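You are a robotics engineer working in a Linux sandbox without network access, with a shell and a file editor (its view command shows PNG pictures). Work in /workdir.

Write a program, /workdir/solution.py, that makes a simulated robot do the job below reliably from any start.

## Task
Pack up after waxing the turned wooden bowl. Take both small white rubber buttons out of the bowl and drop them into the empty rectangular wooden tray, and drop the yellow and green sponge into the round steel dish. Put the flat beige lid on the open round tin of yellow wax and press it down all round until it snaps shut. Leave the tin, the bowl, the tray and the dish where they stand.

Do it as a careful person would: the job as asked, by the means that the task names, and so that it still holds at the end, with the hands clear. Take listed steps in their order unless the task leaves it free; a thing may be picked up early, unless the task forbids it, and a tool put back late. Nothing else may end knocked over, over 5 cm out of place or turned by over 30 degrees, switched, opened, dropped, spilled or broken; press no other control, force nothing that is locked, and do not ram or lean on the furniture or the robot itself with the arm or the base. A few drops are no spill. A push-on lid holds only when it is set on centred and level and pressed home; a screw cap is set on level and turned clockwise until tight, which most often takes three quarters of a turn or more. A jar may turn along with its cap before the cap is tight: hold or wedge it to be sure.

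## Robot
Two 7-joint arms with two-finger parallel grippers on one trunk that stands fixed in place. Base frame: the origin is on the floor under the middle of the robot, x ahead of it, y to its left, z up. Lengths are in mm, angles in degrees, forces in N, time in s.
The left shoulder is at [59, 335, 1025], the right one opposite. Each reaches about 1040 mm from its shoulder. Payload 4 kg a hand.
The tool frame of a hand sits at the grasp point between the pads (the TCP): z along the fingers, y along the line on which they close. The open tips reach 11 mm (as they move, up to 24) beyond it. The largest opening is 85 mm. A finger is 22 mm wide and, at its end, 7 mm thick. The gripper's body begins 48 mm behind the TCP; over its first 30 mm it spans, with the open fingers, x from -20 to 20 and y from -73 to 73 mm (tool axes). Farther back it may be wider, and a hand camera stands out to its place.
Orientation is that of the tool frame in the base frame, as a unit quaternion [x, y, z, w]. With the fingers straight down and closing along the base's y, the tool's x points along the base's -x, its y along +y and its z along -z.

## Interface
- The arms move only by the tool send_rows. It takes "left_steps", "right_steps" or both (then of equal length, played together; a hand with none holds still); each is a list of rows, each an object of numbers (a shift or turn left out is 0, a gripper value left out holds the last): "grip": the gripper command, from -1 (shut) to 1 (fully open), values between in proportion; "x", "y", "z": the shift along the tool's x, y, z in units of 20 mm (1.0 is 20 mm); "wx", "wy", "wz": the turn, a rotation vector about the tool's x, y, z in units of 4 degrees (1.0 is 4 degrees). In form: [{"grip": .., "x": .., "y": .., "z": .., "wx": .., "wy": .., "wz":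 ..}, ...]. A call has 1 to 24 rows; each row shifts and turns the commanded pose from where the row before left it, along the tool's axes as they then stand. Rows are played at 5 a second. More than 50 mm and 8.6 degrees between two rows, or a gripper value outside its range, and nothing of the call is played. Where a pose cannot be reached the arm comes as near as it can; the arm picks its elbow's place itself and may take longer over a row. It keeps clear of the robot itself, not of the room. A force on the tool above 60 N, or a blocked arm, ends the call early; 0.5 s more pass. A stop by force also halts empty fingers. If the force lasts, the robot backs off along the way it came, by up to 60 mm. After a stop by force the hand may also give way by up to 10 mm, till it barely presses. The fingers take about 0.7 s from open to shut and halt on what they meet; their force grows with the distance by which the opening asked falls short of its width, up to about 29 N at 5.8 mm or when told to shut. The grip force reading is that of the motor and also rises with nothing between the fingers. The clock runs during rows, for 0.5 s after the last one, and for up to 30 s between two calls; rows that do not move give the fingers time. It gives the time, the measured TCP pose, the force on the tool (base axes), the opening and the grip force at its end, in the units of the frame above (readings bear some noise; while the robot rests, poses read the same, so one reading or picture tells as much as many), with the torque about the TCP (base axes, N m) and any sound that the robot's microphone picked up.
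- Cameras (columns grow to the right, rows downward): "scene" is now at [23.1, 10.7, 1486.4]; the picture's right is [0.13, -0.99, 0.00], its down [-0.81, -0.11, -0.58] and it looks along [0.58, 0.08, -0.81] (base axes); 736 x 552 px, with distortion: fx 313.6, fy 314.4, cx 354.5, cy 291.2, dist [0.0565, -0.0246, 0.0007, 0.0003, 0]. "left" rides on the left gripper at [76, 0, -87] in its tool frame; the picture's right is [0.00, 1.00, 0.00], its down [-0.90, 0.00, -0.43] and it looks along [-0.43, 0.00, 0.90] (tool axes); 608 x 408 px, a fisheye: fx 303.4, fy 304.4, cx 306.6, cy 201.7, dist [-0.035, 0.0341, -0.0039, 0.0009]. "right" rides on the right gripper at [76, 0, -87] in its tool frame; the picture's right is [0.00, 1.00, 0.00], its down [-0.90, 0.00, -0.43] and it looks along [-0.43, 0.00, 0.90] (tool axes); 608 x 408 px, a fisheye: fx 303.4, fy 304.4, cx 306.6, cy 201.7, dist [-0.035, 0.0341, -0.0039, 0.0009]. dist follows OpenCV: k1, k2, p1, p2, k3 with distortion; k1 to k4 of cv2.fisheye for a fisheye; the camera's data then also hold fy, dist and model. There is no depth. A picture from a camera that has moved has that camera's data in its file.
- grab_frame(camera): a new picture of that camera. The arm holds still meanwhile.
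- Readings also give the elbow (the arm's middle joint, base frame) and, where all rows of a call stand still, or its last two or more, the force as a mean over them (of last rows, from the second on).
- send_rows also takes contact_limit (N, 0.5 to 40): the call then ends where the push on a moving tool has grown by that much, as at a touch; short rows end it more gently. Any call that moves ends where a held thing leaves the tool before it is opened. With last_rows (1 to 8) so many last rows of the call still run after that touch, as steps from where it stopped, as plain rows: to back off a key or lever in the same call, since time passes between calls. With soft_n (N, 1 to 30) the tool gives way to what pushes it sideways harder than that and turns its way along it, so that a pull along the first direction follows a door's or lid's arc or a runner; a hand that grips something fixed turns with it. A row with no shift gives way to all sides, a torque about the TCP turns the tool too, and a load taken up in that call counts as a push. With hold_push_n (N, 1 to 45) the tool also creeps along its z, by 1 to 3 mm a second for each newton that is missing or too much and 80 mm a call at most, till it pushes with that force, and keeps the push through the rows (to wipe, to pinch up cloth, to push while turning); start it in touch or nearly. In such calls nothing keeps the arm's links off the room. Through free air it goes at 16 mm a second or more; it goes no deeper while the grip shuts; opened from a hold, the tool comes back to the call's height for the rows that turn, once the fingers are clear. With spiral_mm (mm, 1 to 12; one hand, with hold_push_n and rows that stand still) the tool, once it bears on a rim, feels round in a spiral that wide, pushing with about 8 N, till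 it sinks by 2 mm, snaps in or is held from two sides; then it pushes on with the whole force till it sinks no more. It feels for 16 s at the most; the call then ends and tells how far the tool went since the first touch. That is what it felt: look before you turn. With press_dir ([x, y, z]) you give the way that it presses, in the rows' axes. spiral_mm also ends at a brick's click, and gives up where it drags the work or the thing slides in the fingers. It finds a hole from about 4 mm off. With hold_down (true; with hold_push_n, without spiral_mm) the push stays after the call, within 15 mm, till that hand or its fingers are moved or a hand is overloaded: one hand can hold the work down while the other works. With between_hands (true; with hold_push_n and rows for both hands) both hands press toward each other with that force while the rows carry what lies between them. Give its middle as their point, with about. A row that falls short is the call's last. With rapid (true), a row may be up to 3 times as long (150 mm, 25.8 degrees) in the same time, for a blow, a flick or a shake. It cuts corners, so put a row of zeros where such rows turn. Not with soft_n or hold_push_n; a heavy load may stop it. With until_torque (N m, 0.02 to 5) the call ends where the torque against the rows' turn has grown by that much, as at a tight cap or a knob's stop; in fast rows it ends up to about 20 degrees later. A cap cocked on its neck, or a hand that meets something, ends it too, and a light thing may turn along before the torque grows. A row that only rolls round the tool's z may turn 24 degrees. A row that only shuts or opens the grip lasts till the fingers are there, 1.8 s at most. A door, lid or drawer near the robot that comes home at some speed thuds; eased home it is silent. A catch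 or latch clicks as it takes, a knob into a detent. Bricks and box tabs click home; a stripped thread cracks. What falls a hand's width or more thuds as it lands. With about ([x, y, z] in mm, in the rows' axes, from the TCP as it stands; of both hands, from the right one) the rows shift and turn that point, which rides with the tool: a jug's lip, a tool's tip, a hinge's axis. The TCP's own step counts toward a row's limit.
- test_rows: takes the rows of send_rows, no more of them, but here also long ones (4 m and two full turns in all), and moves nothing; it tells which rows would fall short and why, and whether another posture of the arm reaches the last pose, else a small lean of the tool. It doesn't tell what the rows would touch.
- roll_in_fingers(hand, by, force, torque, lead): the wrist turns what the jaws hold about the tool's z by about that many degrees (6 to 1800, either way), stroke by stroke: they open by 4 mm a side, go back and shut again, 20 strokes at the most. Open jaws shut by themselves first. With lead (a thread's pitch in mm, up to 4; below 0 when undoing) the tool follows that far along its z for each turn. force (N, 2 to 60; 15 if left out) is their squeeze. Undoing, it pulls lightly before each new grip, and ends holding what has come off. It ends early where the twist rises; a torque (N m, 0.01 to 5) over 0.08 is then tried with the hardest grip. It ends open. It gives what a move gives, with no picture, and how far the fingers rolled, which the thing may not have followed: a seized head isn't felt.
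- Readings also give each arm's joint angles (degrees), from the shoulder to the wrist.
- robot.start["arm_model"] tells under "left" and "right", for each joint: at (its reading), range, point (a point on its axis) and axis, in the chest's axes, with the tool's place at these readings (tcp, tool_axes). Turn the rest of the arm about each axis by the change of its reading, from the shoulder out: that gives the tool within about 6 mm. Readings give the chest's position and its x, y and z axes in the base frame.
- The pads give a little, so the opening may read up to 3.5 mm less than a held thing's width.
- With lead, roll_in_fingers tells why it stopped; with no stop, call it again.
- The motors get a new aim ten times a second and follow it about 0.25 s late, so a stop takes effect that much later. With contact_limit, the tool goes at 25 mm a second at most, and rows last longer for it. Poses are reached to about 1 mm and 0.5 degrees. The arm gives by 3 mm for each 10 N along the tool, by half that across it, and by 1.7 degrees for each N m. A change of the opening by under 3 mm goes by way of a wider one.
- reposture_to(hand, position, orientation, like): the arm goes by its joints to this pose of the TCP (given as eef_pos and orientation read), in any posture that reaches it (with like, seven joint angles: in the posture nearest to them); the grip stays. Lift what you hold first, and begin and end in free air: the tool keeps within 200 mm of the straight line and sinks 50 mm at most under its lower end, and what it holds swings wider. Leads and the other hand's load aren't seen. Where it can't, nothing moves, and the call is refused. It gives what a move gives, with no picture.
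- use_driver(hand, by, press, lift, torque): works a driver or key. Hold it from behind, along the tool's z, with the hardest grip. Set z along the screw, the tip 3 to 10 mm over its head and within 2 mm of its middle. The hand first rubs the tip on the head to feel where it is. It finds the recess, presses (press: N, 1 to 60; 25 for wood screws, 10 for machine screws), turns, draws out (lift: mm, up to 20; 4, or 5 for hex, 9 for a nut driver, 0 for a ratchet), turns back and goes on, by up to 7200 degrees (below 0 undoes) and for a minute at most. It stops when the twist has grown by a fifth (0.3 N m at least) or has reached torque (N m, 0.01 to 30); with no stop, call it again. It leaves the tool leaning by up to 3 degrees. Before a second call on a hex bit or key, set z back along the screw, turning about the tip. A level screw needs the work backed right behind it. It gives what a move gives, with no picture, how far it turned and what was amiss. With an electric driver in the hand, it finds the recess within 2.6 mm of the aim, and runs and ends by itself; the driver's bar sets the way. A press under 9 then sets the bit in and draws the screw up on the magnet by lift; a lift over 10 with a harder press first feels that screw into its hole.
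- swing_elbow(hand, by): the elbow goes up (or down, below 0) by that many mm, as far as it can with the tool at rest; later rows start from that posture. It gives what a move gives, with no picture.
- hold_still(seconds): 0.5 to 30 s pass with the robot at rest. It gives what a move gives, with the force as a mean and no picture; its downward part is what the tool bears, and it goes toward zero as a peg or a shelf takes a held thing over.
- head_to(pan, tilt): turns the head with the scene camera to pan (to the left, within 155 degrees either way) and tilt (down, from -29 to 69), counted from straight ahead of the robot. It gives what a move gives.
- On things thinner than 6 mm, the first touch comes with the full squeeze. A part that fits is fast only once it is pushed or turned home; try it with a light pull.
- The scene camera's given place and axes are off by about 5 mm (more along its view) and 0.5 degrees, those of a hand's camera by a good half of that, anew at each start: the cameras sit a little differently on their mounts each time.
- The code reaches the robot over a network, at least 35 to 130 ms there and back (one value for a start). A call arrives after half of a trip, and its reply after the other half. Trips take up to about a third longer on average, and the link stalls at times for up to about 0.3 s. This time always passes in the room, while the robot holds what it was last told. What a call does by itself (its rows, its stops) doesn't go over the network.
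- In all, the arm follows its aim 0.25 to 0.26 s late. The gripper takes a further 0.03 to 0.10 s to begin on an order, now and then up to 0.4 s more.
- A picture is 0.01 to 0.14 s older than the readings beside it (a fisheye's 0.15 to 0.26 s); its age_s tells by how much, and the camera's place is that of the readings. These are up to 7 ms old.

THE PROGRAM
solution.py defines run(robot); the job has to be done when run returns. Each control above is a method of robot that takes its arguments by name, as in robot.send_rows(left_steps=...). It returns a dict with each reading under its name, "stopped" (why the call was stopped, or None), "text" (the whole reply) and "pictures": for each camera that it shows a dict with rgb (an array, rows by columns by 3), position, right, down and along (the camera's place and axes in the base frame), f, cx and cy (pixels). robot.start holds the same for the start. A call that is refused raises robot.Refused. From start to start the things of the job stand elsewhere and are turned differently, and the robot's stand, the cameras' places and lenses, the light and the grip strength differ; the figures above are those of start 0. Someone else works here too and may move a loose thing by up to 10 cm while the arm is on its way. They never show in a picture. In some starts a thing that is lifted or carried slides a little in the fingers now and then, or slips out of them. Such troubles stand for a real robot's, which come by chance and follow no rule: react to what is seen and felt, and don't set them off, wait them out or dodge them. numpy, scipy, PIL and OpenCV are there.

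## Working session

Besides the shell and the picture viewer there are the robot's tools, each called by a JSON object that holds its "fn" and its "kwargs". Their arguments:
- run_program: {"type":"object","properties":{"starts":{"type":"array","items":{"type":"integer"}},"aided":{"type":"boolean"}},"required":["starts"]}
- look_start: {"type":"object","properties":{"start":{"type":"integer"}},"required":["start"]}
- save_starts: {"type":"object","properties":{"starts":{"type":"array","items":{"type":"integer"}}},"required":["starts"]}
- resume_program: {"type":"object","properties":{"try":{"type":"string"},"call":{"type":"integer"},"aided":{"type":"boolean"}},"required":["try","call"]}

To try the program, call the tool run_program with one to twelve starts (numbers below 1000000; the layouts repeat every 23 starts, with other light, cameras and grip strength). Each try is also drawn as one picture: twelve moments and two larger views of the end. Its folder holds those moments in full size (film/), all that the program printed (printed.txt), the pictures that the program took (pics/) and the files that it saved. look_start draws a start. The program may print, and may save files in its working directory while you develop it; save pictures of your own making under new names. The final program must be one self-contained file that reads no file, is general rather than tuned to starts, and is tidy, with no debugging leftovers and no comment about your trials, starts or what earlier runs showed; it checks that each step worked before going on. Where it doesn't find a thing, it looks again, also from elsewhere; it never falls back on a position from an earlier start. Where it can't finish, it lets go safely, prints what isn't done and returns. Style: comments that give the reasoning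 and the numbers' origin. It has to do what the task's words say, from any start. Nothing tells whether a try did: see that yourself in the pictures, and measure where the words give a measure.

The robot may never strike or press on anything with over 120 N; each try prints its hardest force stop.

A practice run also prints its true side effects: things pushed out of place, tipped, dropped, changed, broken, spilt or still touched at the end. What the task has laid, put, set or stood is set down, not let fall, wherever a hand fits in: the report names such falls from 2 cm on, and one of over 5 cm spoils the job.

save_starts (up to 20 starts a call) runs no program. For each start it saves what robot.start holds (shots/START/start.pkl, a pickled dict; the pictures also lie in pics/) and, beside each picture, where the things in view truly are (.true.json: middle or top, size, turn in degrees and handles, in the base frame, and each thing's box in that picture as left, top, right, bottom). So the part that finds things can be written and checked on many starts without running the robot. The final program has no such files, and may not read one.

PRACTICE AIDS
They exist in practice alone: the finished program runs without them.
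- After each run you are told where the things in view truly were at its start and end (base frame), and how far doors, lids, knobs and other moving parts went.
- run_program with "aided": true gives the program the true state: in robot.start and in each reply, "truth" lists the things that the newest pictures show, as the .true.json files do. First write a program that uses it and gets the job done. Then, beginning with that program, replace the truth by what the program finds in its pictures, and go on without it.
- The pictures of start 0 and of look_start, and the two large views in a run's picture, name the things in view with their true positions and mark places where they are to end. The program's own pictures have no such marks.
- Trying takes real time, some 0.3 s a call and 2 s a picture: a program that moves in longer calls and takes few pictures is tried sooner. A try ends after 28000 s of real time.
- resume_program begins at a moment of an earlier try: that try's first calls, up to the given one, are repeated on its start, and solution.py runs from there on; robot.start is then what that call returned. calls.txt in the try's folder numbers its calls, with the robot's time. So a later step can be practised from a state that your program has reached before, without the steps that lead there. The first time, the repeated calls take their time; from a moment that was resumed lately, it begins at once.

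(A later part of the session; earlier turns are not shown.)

```bash
cd /workdir && ls -la . src dev runs && cat src/a_head.py
```

```text
.:
total 44
drwxr-xr-x  9 agent agent 4096 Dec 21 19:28 .
drwxr-xr-x 22 root  root  4096 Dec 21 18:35 ..
drwxr-xr-x  2 agent agent 4096 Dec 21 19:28 dev
drwxr-xr-x  2 agent agent 4096 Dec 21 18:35 pics
drwxr-xr-x 14 agent agent 4096 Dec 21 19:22 runs
drwxr-xr-x 42 agent agent 4096 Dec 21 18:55 shots
-rw-r--r--  1 agent agent 6238 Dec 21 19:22 solution.py
drwxr-xr-x  2 agent agent 4096 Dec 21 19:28 src
drwxr-xr-x  3 agent agent 4096 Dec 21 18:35 start0
drwxr-xr-x  2 agent agent 4096 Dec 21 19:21 view

dev:
total 72
drwxr-xr-x 2 agent agent 4096 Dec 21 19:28 .
drwxr-xr-x 9 agent agent 4096 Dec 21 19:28 ..
-rw-r--r-- 1 agent agent 3696 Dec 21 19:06 base.py
-rw-r--r-- 1 agent agent 2039 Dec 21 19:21 cam.py
-rw-r--r-- 1 agent agent 1205 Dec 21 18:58 e1.py
-rw-r--r-- 1 agent agent  850 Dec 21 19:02 e2.py
-rw-r--r-- 1 agent agent 1802 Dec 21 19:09 e3.py
-rw-r--r-- 1 agent agent 2749 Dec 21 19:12 e4.py
-rw-r--r-- 1 agent agent 2176 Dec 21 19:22 e5.py
-rw-r--r-- 1 agent agent  254 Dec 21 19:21 ld.py
-rw-r--r-- 1 agent agent  739 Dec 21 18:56 mont.py
-rw-r--r-- 1 agent agent 4062 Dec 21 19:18 motion.py
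-rw-r--r-- 1 agent agent  447 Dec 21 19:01 show.py
-rw-r--r-- 1 agent agent  565 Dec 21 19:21 t1.py
-rw-r--r-- 1 agent agent 1248 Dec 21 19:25 t2.py
-rw-r--r-- 1 agent agent 2071 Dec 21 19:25 t3.py
-rw-r--r-- 1 agent agent 1427 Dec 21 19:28 t4.py
-rw-r--r-- 1 agent agent  618 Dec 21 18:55 tab.py

runs:
total 56
drwxr-xr-x 14 agent agent 4096 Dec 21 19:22 .
drwxr-xr-x  9 agent agent 4096 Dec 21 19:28 ..
drwxr-xr-x  4 agent agent 4096 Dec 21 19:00 003_start0
drwxr-xr-x  4 agent agent 4096 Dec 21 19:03 004_start0
drwxr-xr-x  4 agent agent 4096 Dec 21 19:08 005_start0
drwxr-xr-x  4 agent agent 4096 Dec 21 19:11 006_start0
drwxr-xr-x  4 agent agent 4096 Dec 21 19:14 007_start0
drwxr-xr-x  4 agent agent 4096 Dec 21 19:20 008_start0
drwxr-xr-x  4 agent agent 4096 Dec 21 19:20 008_start1
drwxr-xr-x  4 agent agent 4096 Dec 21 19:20 008_start3
drwxr-xr-x  4 agent agent 4096 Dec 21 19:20 008_start4
drwxr-xr-x  4 agent agent 4096 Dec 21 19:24 009_start1
drwxr-xr-x  4 agent agent 4096 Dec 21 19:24 009_start3
drwxr-xr-x  4 agent agent 4096 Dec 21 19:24 009_start8

src:
total 24
drwxr-xr-x 2 agent agent  4096 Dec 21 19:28 .
drwxr-xr-x 9 agent agent  4096 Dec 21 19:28 ..
-rw-r--r-- 1 agent agent  3490 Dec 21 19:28 a_head.py
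-rw-r--r-- 1 agent agent 11576 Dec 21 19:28 b_vision.py
"""Pack up after waxing the bowl: buttons to the tray, sponge to the dish, lid on the tin.

The head camera finds the things roughly; the hand cameras measure each one again just before it
is used, as things may be moved meanwhile. The lid is wider than a gripper opens, so it is carried
between both hands. Lengths are in mm, angles in degrees, forces in N, all in the base frame.
"""
from dataclasses import dataclass

import cv2
import numpy as np
from scipy import ndimage
from scipy.optimize import least_squares
from scipy.spatial.transform import Rotation

# ---- The robot (from its description and its arm model) ----
HANDS = ("left", "right")
SHOULDER = {"left": np.array([59.0, 335.0, 1025.0]), "right": np.array([59.0, -335.0, 1025.0])}
WRIST_TO_TCP = 310.0
WRIST_REACH = 716.0      # upper arm 421 + forearm 314, less what keeps the elbow bent by 25 degrees
CAMERA_AT = np.array([76.0, 0.0, -87.0])
CAMERA_PITCH = 25.5      # a hand camera looks this far inward of the tool's z
FINGER_HALF_WIDTH, FINGER_END = 11.0, 7.0
FULL_OPENING = 85.0

# ---- The bench and the things on it (measured sizes; heights are above the floor) ----
BENCH_Z = 850.0
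WORK_AREA = (400.0, 1020.0, -620.0, 760.0)   # x and y limits of what the two arms can reach
BOWL_RADIUS, BOWL_RIM_Z, BOWL_FLOOR_Z = 101.0, BENCH_Z + 63, BENCH_Z + 7
DISH_RADIUS, DISH_RIM_Z, DISH_FLOOR_Z = 75.0, BENCH_Z + 45, BENCH_Z + 3
TRAY_SIZE, TRAY_RIM_Z, TRAY_FLOOR_Z = (170.0, 110.0), BENCH_Z + 26, BENCH_Z + 6
BLANK_RADIUS, BLANK_TOP_Z = 80.0, BENCH_Z + 65   # the wooden block under the tin
WAX_RADIUS, TIN_TOP_Z = 43.6, BLANK_TOP_Z + 23
LID_RADIUS, LID_HEIGHT = 47.0, 10.0
LID_SINK = 6.0           # how far the lid's skirt slips over the tin's neck by its own weight
BUTTON_RADIUS, BUTTON_HEIGHT = 9.5, 34.0
SPONGE_SIZE = (54.0, 40.0, 26.0)

UP = np.array([0.0, 0.0, 1.0])


class Trouble(Exception):
    """A step cannot be completed."""


# ================================ Geometry ================================

def heading(degrees):
    """The level unit vector with this bearing."""
    angle = np.radians(degrees)
    return np.stack([np.cos(angle), np.sin(angle), np.zeros_like(angle)], -1)


def bearing(vector):
    return float(np.degrees(np.arctan2(vector[1], vector[0])))


def wrap(degrees, period=360.0):
    return (degrees + period / 2) % period - period / 2


def turn(rotation_vector):
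    return Rotation.from_rotvec(rotation_vector, degrees=True).as_matrix()


def at_height(point, z):
    return np.array([point[0], point[1], z])


def apart(a, b):
    """Distance as seen from above."""
    return float(np.hypot(a[0] - b[0], a[1] - b[1]))


def attitude(spin, lean=(0.0, 0.0, 0.0)):
    """Tool axes: fingers down, camera toward the bearing `spin`, then the tips swung out along
    the level vector `lean`, whose length is the angle."""
    upright = np.column_stack([heading(spin), heading(spin - 90), -UP])
    return turn(np.cross(lean, UP)) @ upright


def spin_and_lean(axes):
    lean = np.degrees(np.arccos(np.clip(-axes[2, 2], -1, 1))) * heading(bearing(axes[:, 2]))
    return bearing(turn(np.cross(UP, lean)) @ axes[:, 0]), lean


def tip_reach(opening):
    """How far the fingertips stand beyond the TCP; measured by touching the bench."""
    return float(np.interp(opening, [0, 20, 30, 50, 70, 85], [23.8, 23.9, 23.4, 20.8, 16.2, 10.8]))


def reach_to_spare(hand, position, axes):
    return WRIST_REACH - np.linalg.norm(position - WRIST_TO_TCP * axes[:, 2] - SHOULDER[hand])
```

```bash
cd /workdir && cat src/b_vision.py
```

```text
# ================================ Seeing ================================

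@dataclass
class Spot:
    """Where a thing was seen: the middle of its top, and the bearing of its long side."""
    at: np.ndarray
    yaw: float = 0.0
    lying: bool = False


class View:
    """One picture with its camera model. `mount` corrects the camera's stated place: a shift
    and a turn, both in the camera's own axes."""

    def __init__(self, picture, mount=np.zeros(6), grey=None):
        self.picture = picture
        self.rgb = np.asarray(picture["rgb"], np.float32)
        self.correct(mount)
        self.grey = self.bench_colour(grey)

    def correct(self, mount):
        stated = np.column_stack([self.picture[k] for k in ("right", "down", "along")])
        self.eye = np.asarray(self.picture["position"], float) + stated @ mount[:3]
        self.axes = stated @ turn(mount[3:])

    def pixels(self, points):
        p, k = self.picture, self.picture["dist"]
        x, y, z = np.moveaxis((np.asarray(points, float) - self.eye) @ self.axes, -1, 0)
        if p["model"] == "fisheye":
            r = np.hypot(x, y) + 1e-9
            angle = np.minimum(np.arctan2(r, z), 1.4)
            scale = angle * np.polyval([k[3], k[2], k[1], k[0], 1], angle ** 2) / r
            u, v = x * scale, y * scale
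        else:
            x, y = x / np.maximum(z, 1.0), y / np.maximum(z, 1.0)
            r2 = np.minimum(x * x + y * y, 2.5)     # the polynomial folds back outside the picture
            scale = np.polyval([k[4], k[1], k[0], 1], r2)
            u = x * scale + 2 * k[2] * x * y + k[3] * (r2 + 2 * x * x)
            v = y * scale + k[2] * (r2 + 2 * y * y) + 2 * k[3] * x * y
        return np.stack([p["cx"] + p["f"] * u, p["cy"] + p["fy"] * v], -1)

    def on_level(self, pixels, z):
        """The points at height z that these pixels show."""
        p = self.picture
        matrix = np.array([[p["f"], 0, p["cx"]], [0, p["fy"], p["cy"]], [0, 0, 1.0]])
        undo = cv2.fisheye.undistortPoints if p["model"] == "fisheye" else cv2.undistortPoints
        flat = undo(np.asarray(pixels, float).reshape(-1, 1, 2), matrix, np.asarray(p["dist"], float))
        rays = np.column_stack([flat[:, 0], np.ones(len(flat))]) @ self.axes.T
        return self.eye + rays * ((z - self.eye[2]) / rays[:, 2])[:, None]

    def sample(self, points):
        """The colours seen toward a 2D array of points; black outside the picture."""
        uv = self.pixels(points).astype(np.float32)
        return cv2.remap(self.rgb, uv[..., 0], uv[..., 1], cv2.INTER_LINEAR)

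    def bench_colour(self, earlier):
        """The grey bench top is the white balance: it is the commonest nearly neutral colour.
        Where little of it shows, the same camera's earlier value serves."""
        colours = self.sample(level_grid(WORK_AREA, BENCH_Z, 5.0)).reshape(-1, 3)
        colours = colours[(colours.min(1) > 55) & (colours.max(1) < 235)]
        tints = np.log(colours[:, :2] / colours[:, 1:])
        bins = np.arange(-0.2, 0.21, 0.02)
        counts = ndimage.gaussian_filter(np.histogram2d(*tints.T, bins=bins)[0], 1.0)
        commonest = bins[list(np.unravel_index(counts.argmax(), counts.shape))] + 0.01
        bench = colours[np.linalg.norm(tints - commonest, axis=1) < 0.05]
        if len(bench) >= 1000:
            return np.median(bench, axis=0)
        return np.full(3, 140.0) if earlier is None else earlier


def level_grid(area, z, step):
    x, y = np.meshgrid(np.arange(area[0], area[1], step), np.arange(area[2], area[3], step), indexing="ij")
    return np.stack([x, y, np.full_like(x, z)], -1)


class Tints:
    """Materials at some points of a view, told apart by log colour ratios against the bench.
    Measured (red/green, green/blue): cherry wood 0.35, 0.42; wax 0.17, 0.7; lid and tray 0.09,
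    0.32; scouring side of the sponge -0.5, 0.38; steel and white rubber about 0, 0.1. The black
    fingers have a log brightness under -1."""

    def __init__(self, view, points):
        self.points = points
        r, g, b = np.moveaxis(np.log((view.sample(points) + 1) / view.grey), -1, 0)
        self.red, self.yellow, self.light = red, yellow, light = r - g, g - b, g
        self.lit = light > -1.0
        self.wood = self.lit & (red > 0.22) & (yellow > 0.22) & (yellow < red + 0.3)
        self.wax = (light > -0.1) & (red > -0.02) & (red < 0.28) & (yellow > 0.47)
        self.beige = (light > -0.7) & (red > -0.02) & (red < 0.19) & (yellow > 0.19) & (yellow < 0.5)
        self.green = (light > -1.4) & (red < -0.25) & (yellow > 0.15)
        self.foam = self.lit & (red > -0.05) & (red < 0.32) & (yellow > red + 0.45)
        self.neutral = self.lit & (red > -0.15) & (red < 0.15) & (yellow > -0.15) & (yellow < 0.24)
        self.bench = (light > -0.7) & (abs(red) < 0.07) & (abs(yellow) < 0.09)


def top_view(view, z, near=None, span=240.0, step=2.0):
    """The picture laid flat at height z: round `near`, or over the whole work area."""
    area = WORK_AREA if near is None else (near[0] - span, near[0] + span, near[1] - span, near[1] + span)
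    return Tints(view, level_grid(area, z, step))


def offsets(radius, step=2.0):
    line = np.arange(-np.ceil(radius / step), np.ceil(radius / step) + 1) * step
    return np.meshgrid(line, line, indexing="ij")


def share(values, shape):
    """At every cell, the mean of `values` under `shape` laid there."""
    kernel = shape.astype(np.float32) / shape.sum()
    return cv2.filter2D(values.astype(np.float32), -1, kernel, borderType=cv2.BORDER_CONSTANT)


def best_cell(flat, scores, enough, yaw=0.0):
    cell = np.unravel_index(scores.argmax(), scores.shape)
    return Spot(flat.points[cell].copy(), yaw) if scores[cell] >= enough else None


def round_patch(material, inner, radius):
    """Scores a ring of the material, from `inner` to `radius`, with none of it just outside."""
    r = np.hypot(*offsets(radius + 14))
    return share(material, (r >= inner) & (r <= radius)) - share(material, (r > radius) & (r <= radius + 14))


def find_bowl(view, near=None):
    flat = top_view(view, BOWL_RIM_Z, near)
    return best_cell(flat, round_patch(flat.wood, 0.8 * BOWL_RADIUS, BOWL_RADIUS), 0.55)


def find_tin(view, near=None):
    flat = top_view(view, TIN_TOP_Z, near)
    return best_cell(flat, round_patch(flat.wax, 0, WAX_RADIUS), 0.5)


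def find_lid(view, near=None, z=BENCH_Z + LID_HEIGHT):
    flat = top_view(view, z, near)
    return best_cell(flat, round_patch(flat.beige, 0.6 * LID_RADIUS, LID_RADIUS), 0.68)


def find_tray(view, near=None):
    flat = top_view(view, TRAY_RIM_Z, near)
    x, y = offsets(np.hypot(*TRAY_SIZE) / 2 + 16)
    best = None
    for yaw in np.arange(0.0, 180.0, 4.0):
        c, s, _ = heading(yaw)
        outside = np.maximum(abs(c * x + s * y) - TRAY_SIZE[0] / 2, abs(c * y - s * x) - TRAY_SIZE[1] / 2)
        scores = (share(flat.beige, (outside <= 0) & (outside > -24))
                  - share(flat.beige, (outside > 0) & (outside <= 12)))
        if best is None or scores.max() > best[0].max():
            best = scores, yaw
    return best_cell(flat, best[0], 0.58, best[1])


def find_dish(view, near=None):
    """Steel has the bench's colour, so the dish is known by its outline: edges that run along a
    circle of its size, with a colourless wall inside them that is darker than the bench."""
    flat = top_view(view, DISH_RIM_Z, near)
    gx, gy = (ndimage.gaussian_filter(flat.light, 0.8, order=order) for order in ((1, 0), (0, 1)))
    strength = gx ** 2 + gy ** 2 + 0.015 ** 2       # weaker slopes than this are grain
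    x, y = offsets(DISH_RADIUS + 2)
    r = np.hypot(x, y) + 1e-6
    rim = (abs(r - DISH_RADIUS) <= 2.0).astype(np.float32)
    rim /= rim.sum()
    outline = sum(cv2.filter2D((g / strength).astype(np.float32), -1, (rim * n / r ** 2).astype(np.float32))
                  for g, n in ((gx * gx - gy * gy, x * x - y * y), (2 * gx * gy, 2 * x * y)))
    wall = share(flat.neutral & (flat.light < -0.12), (r > DISH_RADIUS - 16) & (r < DISH_RADIUS - 3))
    return best_cell(flat, outline * (wall > 0.4), 0.3)


FINDERS = {"bowl": find_bowl, "tin": find_tin, "lid": find_lid, "tray": find_tray, "dish": find_dish}


def rim_pixels(view, centre, radius, material, slack=7.0):
    """Pixels on the outline of a level disc of wax or beige paint. Along spokes, the outline is
    where the material's colour falls off fastest; spokes that meet a finger are left out."""
    radii = np.arange(radius - slack - 3, radius + slack + 3, 0.2)
    spokes = centre + heading(np.arange(0.0, 360.0, 2.0))[:, None] * radii[None, :, None]
    colour, tints = view.sample(spokes) / view.grey, Tints(view, spokes)
    fall = -ndimage.gaussian_filter1d(colour[..., 1] - colour[..., 2], 2.5, axis=1, order=1)
    index, edge = np.arange(len(spokes)), 15 + fall[:, 15:-15].argmax(1)
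    inside, outside = edge - 12, edge + 12
    own = getattr(tints, material)
    good = own[index, inside] & ~own[index, outside] & (tints.light[index, outside] > -1.3)
    return view.pixels(spokes[index, edge][good])


def fit_disc(view, guess, radius, material, free_height=False):
    """The middle of a disc to a fraction of a pixel, or None if under 40 % of its outline shows.
    With free_height, the disc's apparent size gives its height too."""
    centre = np.array(guess, float)
    for slack in (7.0, 3.0):
        pixels = rim_pixels(view, centre, radius, material, slack)
        if len(pixels) < 72:
            return None

        def misfit(x):
            points = view.on_level(pixels, x[2] if free_height else centre[2])
            return np.linalg.norm(points[:, :2] - x[:2], axis=1) - (radius if free_height else x[2])

        start = centre if free_height else np.array([*centre[:2], radius])
        fit = least_squares(misfit, start, loss="cauchy", f_scale=0.3, x_scale=1.0)
        centre = fit.x if free_height else at_height(fit.x, centre[2])
    return centre if np.median(abs(fit.fun)) < 0.6 else None


def fit_mount(views, centres):
    """A hand camera's true mounting from several views of the wax disc: only the right one makes
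    all outlines meet in one circle. Its stated error (3 mm, 0.3 degrees) is a weak prior.
    Gives the mounting and how far the outlines still disagree."""
    outlines = [rim_pixels(view, centre, WAX_RADIUS, "wax", 3.0) for view, centre in zip(views, centres)]

    def misfit(x):
        errors = []
        for view, pixels in zip(views, outlines):
            view.correct(x[:6])
            errors.append(np.linalg.norm(view.on_level(pixels, x[8])[:, :2] - x[6:8], axis=1) - x[9])
        return np.concatenate(errors + [x[:3] / 6, x[3:6] / 0.6])

    fit = least_squares(misfit, np.r_[np.zeros(6), np.mean(centres, axis=0), WAX_RADIUS],
                        loss="soft_l1", f_scale=0.5)
    return fit.x[:6], fit.x[6:9], float(np.sqrt(np.mean(fit.fun[:-6] ** 2)))


def patches(flat, mask, least, most):
    """The connected parts of a mask with an area between two bounds, each as its points."""
    cell = (flat.points[1, 0, 0] - flat.points[0, 0, 0]) ** 2
    labels, count = ndimage.label(mask)
    areas = np.bincount(labels.ravel(), minlength=count + 1) * cell
    return [flat.points[labels == k] for k in range(1, count + 1) if least <= areas[k] <= most]


def oblong(points):
    """Middle, length, width and bearing of the smallest rectangle round some level points."""
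    middle, (a, b), angle = cv2.minAreaRect(points[:, :2].astype(np.float32))
    return at_height(middle, points[0, 2]), max(a, b), min(a, b), angle if a >= b else angle + 90
```

```bash
cd /workdir && cat dev/motion.py && echo ------- && cat dev/e4.py && echo ------- && cat dev/ld.py && echo ------ && cat dev/t4.py && echo ----- && cat dev/show.py
```

```text
import cv2
import numpy as np
from scipy import ndimage
from scipy.optimize import least_squares
from scipy.spatial.transform import Rotation

UP = np.array([0.0, 0.0, 1.0])
SHOULDER = {"left": np.array([59.0, 335.0, 1025.0]), "right": np.array([59.0, -335.0, 1025.0])}
WRIST_TO_TCP = 310.0
WRIST_REACH = 716.0
CAMERA_AT = np.array([76.0, 0.0, -87.0])


def heading(degrees):
    return np.array([np.cos(np.radians(degrees)), np.sin(np.radians(degrees)), 0.0])


def bearing(vector):
    return float(np.degrees(np.arctan2(vector[1], vector[0])))


def wrap(degrees, period=360.0):
    return (degrees + period / 2) % period - period / 2


def turn(rotation_vector):
    return Rotation.from_rotvec(rotation_vector, degrees=True).as_matrix()


def attitude(spin, lean=(0.0, 0.0)):
    upright = np.column_stack([heading(spin), heading(spin - 90), -UP])
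    return turn([lean[1], -lean[0], 0.0]) @ upright


def spin_and_lean(axes):
    z = axes[:, 2]
    lean = np.degrees(np.arccos(np.clip(-z[2], -1, 1))) * heading(bearing(z))[:2]
    return bearing(turn([-lean[1], lean[0], 0.0]) @ axes[:, 0]), lean


def tip_reach(opening):
    return float(np.interp(opening, [0, 20, 30, 50, 70, 85], [23.8, 23.9, 23.4, 20.8, 16.2, 10.8]))


def reach_to_spare(hand, position, axes):
    return WRIST_REACH - np.linalg.norm(position - WRIST_TO_TCP * axes[:, 2] - SHOULDER[hand])


class Arms:
    def __init__(self, robot):
        self.robot = robot
        self.now = robot.start

    def pose(self, hand):
        return (np.array(self.now[hand + "_eef_pos"], float),
                Rotation.from_quat(self.now[hand + "_orientation"]).as_matrix())

    def send(self, rows, **options):
        count = len(next(iter(rows.values())))
        for first in range(0, count, 24):
            self.now = self.robot.send_rows(
                **{hand + "_steps": steps[first:first + 24] for hand, steps in rows.items()}, **options)
            if self.now["stopped"]:
                return False
        return True

    def path(self, hand, position, axes):
        start, start_axes = self.pose(hand)
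        (spin0, lean0), (spin1, lean1) = spin_and_lean(start_axes), spin_and_lean(axes)
        wrist = self.now[hand + "_joint angles"][6] * (1 if hand == "right" else -1)
        front0, front1 = bearing(start - SHOULDER[hand]), bearing(position - SHOULDER[hand])
        spin0 = front0 + wrist + wrap(spin0 - front0 - wrist)
        spin1 = front1 + wrap(spin1 - front1)
        angle = abs(spin1 - spin0) + np.linalg.norm(lean1 - lean0)
        def at(t):
            return start + t * (position - start), attitude(spin0 + t * (spin1 - spin0), lean0 + t * (lean1 - lean0))
        return at, np.linalg.norm(position - start), angle

    def move(self, goals, step=40.0, opening=None, **options):
        paths = {hand: self.path(hand, *goal) for hand, goal in goals.items()}
        count = int(np.ceil(max(max(length / step, angle / 8.0, 1) for _, length, angle in paths.values())))
        rows = {}
        for hand, (at, _, _) in paths.items():
            poses = [at(k / count) for k in range(count + 1)]
            rows[hand] = [row_between(*a, *b) for a, b in zip(poses, poses[1:])]
            if opening and hand in opening:
                rows[hand][0]["grip"] = opening[hand] / 42.5 - 1
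        return self.send(rows, **options)


def row_between(position, axes, next_position, next_axes):
    shift = axes.T @ (next_position - position) / 20.0
    twist = Rotation.from_matrix(axes.T @ next_axes).as_rotvec(degrees=True) / 4.0
    return dict(zip(("x", "y", "z", "wx", "wy", "wz"), map(float, [*shift, *twist])))


def look_pose(hand, target, distance, spin=0.0, lean=12.0, aim=8.0):
    front = bearing(target - SHOULDER[hand])
    for tilt in np.arange(lean, 66.0, 3.0):
        axes = attitude(front + spin, tilt * heading(front)[:2])
        sight = axes @ turn([0, aim - 25.5, 0]) @ UP
        position = target - distance * sight - axes @ CAMERA_AT
        if reach_to_spare(hand, position, axes) > 0:
            break
    return position, axes
-------
WR,WL,TH=50,14,46
def pair(c,a,gap=0,up=0):
    "c: lid's foot centre"
    u=dirv(a)
    RR=frame(a,0,180)
    pr=c-u*(11+np.sqrt(47**2-(WR/2)**2)+gap)+Z*(tip(WR)+1.5+up)
    RL=frame(a+180,TH,-90)
    y=RL[:,1]*(-np.sign(RL[2,1]))
    pl=c+u*(47+gap)+Z*(1.5+7*np.sin(np.radians(TH))+up)-RL[:,2]*tip(WL)-y*WL/2
    return {'left':(pl,RL),'right':(pr,RR)}
def lidtruth(b,cam='scene',name=''):
    b.snap(cam,name); print('   TRUTH',[(t['name'][:7],t['centre'],t['tilt'],t['foot_top_z']) for t in b.rep['truth'] if 'tin' in t['name']])

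def carry(b,mid,d,turn=0,step=10,force=8,**kw):
    "shift the point mid by d, turning about the vertical"
    n=max(1,int(np.ceil(np.linalg.norm(d)/step)),int(np.ceil(abs(turn)/2)))
    Q=Rot.from_euler('z',turn,degrees=True).as_matrix()
    rows={h+'_steps':b.rows(mid,b.pose(h)[1],mid+d,Q@b.pose(h)[1],n) for h in SH}
    p,R=b.pose('right')
    rep=b.upd(b.r.send_rows(**rows,between_hands=True,hold_push_n=force,about=[float(v) for v in R.T@(mid-p)],**kw))
    print('carry',rep['clock'],[(rep[h+'_eef_pos'],rep[h+'_wrist_force'],rep[h+'_grip_width']) for h in SH],extra(rep))
    b.cmd={h:b.pose(h) for h in SH}
def lidpos(b):
    p,R=b.pose('right'); return p+R@[50.8,0,tip(WR)-3.5]
def run(robot):
    b=Bot(robot); h='right'
    lid=np.array([530,-290,850.]); tin=np.array([584,-123,938.])
    b.go(h,[480,-450,1050],frame(0,0,-90))
    b.go(h,[560,-420,980],frame(0,0,180))
    a=125
    G={'left':g_of(WL),'right':g_of(WR)}
    b.move(pair(lid,a,8,130),grip=G)
    b.move(pair(lid,a,5,20)); 
    b.move(pair(lid,a,5,1.5),step=5,contact_limit=4)
    b.move(pair(lid,a,0,1.5),step=2)
    carry(b,lidpos(b),0*Z);carry(b,lidpos(b),0*Z)
    lidtruth(b,'right','c'); print(lidpos(b))
    carry(b,lidpos(b),105*Z)
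    lidtruth(b,'right','e'); print(lidpos(b))
    carry(b,lidpos(b),tin+15*Z-lidpos(b),-20)
    lidtruth(b,'right','f'); print(lidpos(b))
    for k in range(7):
        d=tin-lidpos(b); d[2]=-3
        carry(b,lidpos(b),d,step=1)
        lidtruth(b,'left','g'); print(lidpos(b))
        if b.last['left_wrist_force'][2]+b.last['right_wrist_force'][2]>5: break
    u=dirv(a-20)
    b.move({'left':(b.pose('left')[0]+u*10,None),'right':(b.pose('right')[0]-u*10,None)},step=3)
    lidtruth(b,'left','h');b.snap('right','h')
    b.move({'left':(b.pose('left')[0]+u*150+Z*100,None),'right':(b.pose('right')[0]+Z*50,None)},grip={'right':-1})
    b.go(h,tin+Z*40)
    b.go(h,tin+Z*20,step=2,contact_limit=3)
    for f in (5,10,20,30,40):
        rep=b.upd(robot.send_rows(right_steps=[{'z':0}]*8,hold_push_n=f))
        print(f,rep['right_eef_pos'],rep['right_wrist_force'],extra(rep))
        lidtruth(b,'left','p')
    b.cmd={h:b.pose(h) for h in SH}
    b.go(h,tin+Z*100)
    lidtruth(b,'right','z')
-------
import pickle,glob,sys
sys.path.insert(0,'/workdir/dev')
from mont import mont
def load(pat): return [(f,pickle.load(open(f,'rb'))) for f in sorted(glob.glob('/workdir/runs/'+pat))]
def tr(pic,name): return [t for t in pic['truth'] if name in t['name']]
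------
exec(open('src/a_head.py').read()); exec(open('src/b_vision.py').read()); exec(open('dev/ld.py').read())
import time
np.set_printoptions(precision=2,suppress=True,linewidth=200)
N={'bowl':'turned','tin':'tin of','lid':'wax tin lid','tray':'button tray','dish':'dish'}
bc=best_cell; last={}
def best_cell(flat,scores,enough,yaw=0.):
    c=np.unravel_index(scores.argmax(),scores.shape); far=np.linalg.norm(flat.points-flat.points[c],axis=-1)>60
    last['s']=(scores.max(),scores[far].max()); return bc(flat,scores,enough,yaw)
T={}
for f,p in load(sys.argv[1]):
    for k,n in N.items():
        for t in tr(p,n): T[f.split('/')[-2],k]=t
S={}
for f,p in load(sys.argv[1]):
    v=View(p); run=f.split('/')[-2]
    for k in N:
        if 'scene' in f or f.endswith(k+'.pkl'):
            t=(tr(p,N[k]) or [T.get((run,k))])[0]
            if t is None: continue
            t0=time.time(); s=FINDERS[k](v,None if 'scene' in f else np.array(t['centre'])+[20,-10,0])
            e=apart(s.at,t['centre']) if s else 999
            S.setdefault((k,'scene' in f),[]).append((e,*last['s'],time.time()-t0,abs(wrap(s.yaw-t['yaw'],180)) if s and k=='tray' else 0))
            if e>15: print(f,k,e,last)
for k in sorted(S):
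    a=np.array(S[k]); print(k,len(a),'err max',a[:,0].max().round(1),'score min/med',a[:,1].min().round(2),np.median(a[:,1]).round(2),'second max',a[:,2].max().round(2),'t',a[:,3].max().round(2),'yaw',a[:,4].max())
-----
import sys,glob,cv2,numpy as np
sys.path.insert(0,'/workdir/dev')
from mont import mont
out,cols,sc=sys.argv[1],int(sys.argv[2]),float(sys.argv[3])
ims=[]
for f in sys.argv[4:]:
    im=cv2.imread(f)[...,::-1]
    im=np.ascontiguousarray(cv2.resize(im,None,fx=sc,fy=sc,interpolation=cv2.INTER_CUBIC if sc>1 else cv2.INTER_AREA))
    cv2.putText(im,'/'.join(f.split('/')[-2:])[-44:],(5,15),0,0.5,(255,255,0),1)
    ims.append(im)
mont(ims,cols,out)
```

```bash
cd /workdir && cat dev/e5.py && echo ---- && cat dev/base.py && echo ---- && cat dev/mont.py && ls runs/009_start1 runs/008_start0 && python3 dev/show.py view/a.png 2 1 runs/009_start3/pics/*right* 2>/dev/null; ls runs/009_start3/pics
```

```text
import pickle
np.set_printoptions(precision=1,suppress=True,linewidth=200)
def run(robot):
    a=Arms(robot); T={}; n=[0]
    def upd(tr):
        for t in tr or []:
            k=t['name']
            if k in T and any(w in k for w in ('tin','tray','dish','bowl','sponge')) and 'button' not in k[-6:] and np.linalg.norm(T[k]-t['centre'])>3: print('MOVED',k,T[k],t['centre'],a.now['clock'])
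            T[k]=np.array(t['centre'])
    def snap(cam,name):
        a.now=robot.hold_still(seconds=0.5)
        rep=robot.grab_frame(camera=cam); pic=dict(rep['pictures'][cam]); pic['truth']=rep['truth']; upd(rep['truth'])
        pic['now']={k:v for k,v in a.now.items() if k not in('pictures','truth')}; pic['cam']=cam
        n[0]+=1; pickle.dump(pic,open(f'snap_{n[0]:02d}_{cam}_{name}.pkl','wb'))
    def go(h,pose):
        ok=a.move({h:pose}); p,R=a.pose(h)
        e=np.degrees(Rotation.from_matrix(R.T@pose[1]).magnitude())
        if not ok or np.linalg.norm(p-pose[0])>5 or e>2: print('BAD',h,pose[0],p,e,a.now['stopped'],a.now[h+'_joint angles'])
    upd(robot.start['truth'])
    park={h:(np.array([330,s*620,1130.]),attitude(s*20)) for h,s in (('left',1),('right',-1))}
    a.move(park); 
    a.now=robot.head_to(pan=4,tilt=45)
    snap('scene','all')
    tin=T['tin of beeswax polish']+[0,0,11]; bowl=T['waxing sponge']+[0,18,0]
    go('left',look_pose('left',T['button tray'],260)); snap('left','tray')
    for sp,d,l in ((-80,200,12),(0,190,12),(80,200,12),(0,190,55),(0,260,12)):
        go('left',look_pose('left',tin,d,sp,l)); snap('left','tin')
    go('left',look_pose('left',bowl,250)); snap('left','bowl')
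    go('left',look_pose('left',bowl,190)); snap('left','bowl')
    go('left',look_pose('left',bowl,200,60)); snap('left','bowl')
    go('left',park['left'])
    for sp,d,l in ((-90,200,0),(0,180,0),(90,170,0),(0,190,50),(0,260,20)):
        go('right',look_pose('right',tin,d,sp,l)); snap('right','tin')
    go('right',look_pose('right',T['steel parts dish'],250)); snap('right','dish')
    go('right',look_pose('right',bowl,230)); snap('right','bowl')
    go('right',look_pose('right',T.get('wax tin lid',bowl+[-170,-440,0]),280)); snap('right','lid')
----
import numpy as np, cv2, pickle, time
from scipy.spatial.transform import Rotation as Rot
np.set_printoptions(precision=1,suppress=True,linewidth=200)
SH={'left':np.array([59.,335,1025]),'right':np.array([59.,-335,1025])}
def frame(az,tilt,roll=0):
    "tool pointing down, tips leaning by tilt toward azimuth az; roll about own z"
    R0=np.array([[-1.,0,0],[0,1,0],[0,0,-1]])
    return Rot.from_euler('z',az,degrees=True).as_matrix()@Rot.from_euler('y',-tilt,degrees=True).as_matrix()@R0@Rot.from_euler('z',roll,degrees=True).as_matrix()
def az_to(h,p):
    d=np.array(p)-SH[h]; return np.degrees(np.arctan2(d[1],d[0]))
class Bot:
    def __init__(s,robot):
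        s.r=robot; s.last=robot.start; s.n=0; s.truth={}; s.upd(robot.start); s.cmd={h:s.pose(h) for h in SH}
    def upd(s,rep):
        s.last=rep
        if rep.get('truth'):
            s.lasttruth=rep['truth']
        return rep
    def pose(s,h):
        return np.array(s.last[h+'_eef_pos'],float),Rot.from_quat(s.last[h+'_orientation']).as_matrix()
    def rows(s,p0,R0,p1,R1,n,grip=None):
        rv=Rot.from_matrix(R0.T@R1).as_rotvec()/n
        out=[];R=R0
        for i in range(n):
            d=R.T@((p1-p0)/n)/20; w=np.degrees(rv)/4
            row=dict(x=d[0],y=d[1],z=d[2],wx=w[0],wy=w[1],wz=w[2])
            row={k:float(v) for k,v in row.items()}
            if grip is not None: row['grip']=float(grip)
            out.append(row); R=R@Rot.from_rotvec(rv).as_matrix()
        return out
    def move(s,goals,step=40,turn=7,grip=None,verbose=True,**kw):
        n=1
        G={}
        for h,(p,R) in goals.items():
            p0,R0=s.cmd[h]; R=R0 if R is None else R; p=np.array(p,float)
            G[h]=(p,R)
            n=max(n,int(np.ceil(np.linalg.norm(p-p0)/step)),int(np.ceil(np.degrees(Rot.from_matrix(R0.T@R).magnitude())/turn)))
        rows={h:s.rows(*s.cmd[h],*G[h],n,(grip.get(h) if isinstance(grip,dict) else grip)) for h in G}
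        for i in range(0,n,24):
            rep=s.upd(s.r.send_rows(**{h+'_steps':rows[h][i:i+24] for h in G},**kw))
            if rep['stopped']: break
        for h in G: s.cmd[h]=s.pose(h) if rep['stopped'] else G[h]
        if verbose:
            for h in G:
                p,R=s.pose(h)
                print(f"t={rep['clock']} {h} at",p,'err',p-G[h][0],np.degrees(Rot.from_matrix(R.T@G[h][1]).as_rotvec()),'F',rep[h+'_wrist_force'],'w',rep[h+'_grip_width'],rep[h+'_grasp_force'],extra(rep))
        return rep
    def go(s,h,p,R=None,**kw): return s.move({h:(p,R)},**kw)
    def grip(s,h,g,n=1):
        rep=s.upd(s.r.send_rows(**{h+'_steps':[{'grip':float(g)}]*n}))
        print('grip',h,g,'->',rep[h+'_grip_width'],rep[h+'_grasp_force'],rep[h+'_eef_pos'],rep[h+'_wrist_force'],rep['stopped'])
        return rep
    def snap(s,cam,name=None):
        rep=s.r.grab_frame(camera=cam)
        pic=dict(rep['pictures'][cam]); pic['truth']=rep.get('truth')
        for k in s.last:
            if k not in ('pictures','truth'): pic['_'+k]=rep.get(k,s.last[k])
        s.n+=1
        pickle.dump(pic,open(f'snap_{s.n:02d}_{cam}_{name}.pkl','wb'))
        cv2.imwrite(f'snap_{s.n:02d}_{cam}_{name}.png',pic['rgb'][...,::-1])
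        s.rep=rep
        return pic
def find(truth,name):
    if isinstance(truth,dict): truth=truth.get('things',truth)
    return [t for t in truth if name in t['name']]

def extra(rep):
    known=('clock','left','right','chest','head')
    return [l[:150] for l in rep['text'].split('\n') if not l.startswith(known)]
def g_of(w): return w/42.5-1

def tip(w): return float(np.interp(w,[0,20,30,50,70,85],[23.8,23.9,23.4,20.8,16.2,10.8]))
def dirv(a): return np.array([np.cos(np.radians(a)),np.sin(np.radians(a)),0])
Z=np.array([0,0,1.])
----
import pickle,sys,cv2,numpy as np
def mont(ims,cols,path):
    h=max(i.shape[0] for i in ims); w=max(i.shape[1] for i in ims)
    rows=(len(ims)+cols-1)//cols
    M=np.zeros((rows*h,cols*w,3),np.uint8)
    for k,i in enumerate(ims):
        M[k//cols*h:k//cols*h+i.shape[0],k%cols*w:k%cols*w+i.shape[1]]=i
    cv2.imwrite(path,M[...,::-1])
if __name__=='__main__':
    for name,ss in (('a',range(0,6)),('b',range(6,12)),('c',range(12,18)),('d',range(18,24))):
        ims=[]
        for s in ss:
            d=pickle.load(open(f'shots/{s}/start.pkl','rb'))
            im=d['pictures']['scene']['rgb'].copy()
            cv2.putText(im,str(s),(10,540),0,1,(255,255,0),2)
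            ims.append(im)
        mont(ims,3,f'view/m_{name}.png')
runs/008_start0:
calls.txt
film
film.png
pics
printed.txt
snap_01_scene_all.pkl
snap_02_left_tray.pkl
snap_03_left_tin.pkl
snap_04_left_tin.pkl
snap_05_left_tin.pkl
snap_06_left_tin.pkl
snap_07_left_bowl.pkl
snap_08_left_bowl.pkl
snap_09_left_bowl.pkl
snap_10_right_tin.pkl
snap_11_right_tin.pkl
snap_12_right_tin.pkl
snap_13_right_tin.pkl
snap_14_right_dish.pkl
snap_15_right_bowl.pkl
snap_16_right_lid.pkl
solution.py

runs/009_start1:
calls.txt
film
film.png
pics
printed.txt
snap_01_scene_all.pkl
snap_02_left_tray.pkl
snap_03_left_tin.pkl
snap_04_left_tin.pkl
snap_05_left_tin.pkl
snap_06_left_tin.pkl
snap_07_left_tin.pkl
snap_08_left_bowl.pkl
snap_09_left_bowl.pkl
snap_10_left_bowl.pkl
snap_11_right_tin.pkl
snap_12_right_tin.pkl
snap_13_right_tin.pkl
snap_14_right_tin.pkl
snap_15_right_tin.pkl
snap_16_right_dish.pkl
snap_17_right_bowl.pkl
snap_18_right_lid.pkl
solution.py
000_left.json
000_left.png
000_right.json
000_right.png
000_scene.json
000_scene.png
006_scene.json
006_scene.png
009_left.json
009_left.png
013_left.json
013_left.png
016_left.json
016_left.png
020_left.json
020_left.png
024_left.json
024_left.png
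027_left.json
027_left.png
031_left.json
031_left.png
034_left.json
034_left.png
038_left.json
038_left.png
043_right.json
043_right.png
047_right.json
047_right.png
051_right.json
051_right.png
055_right.json
055_right.png
058_right.json
058_right.png
062_right.json
062_right.png
065_right.json
065_right.png
069_right.json
069_right.png
```

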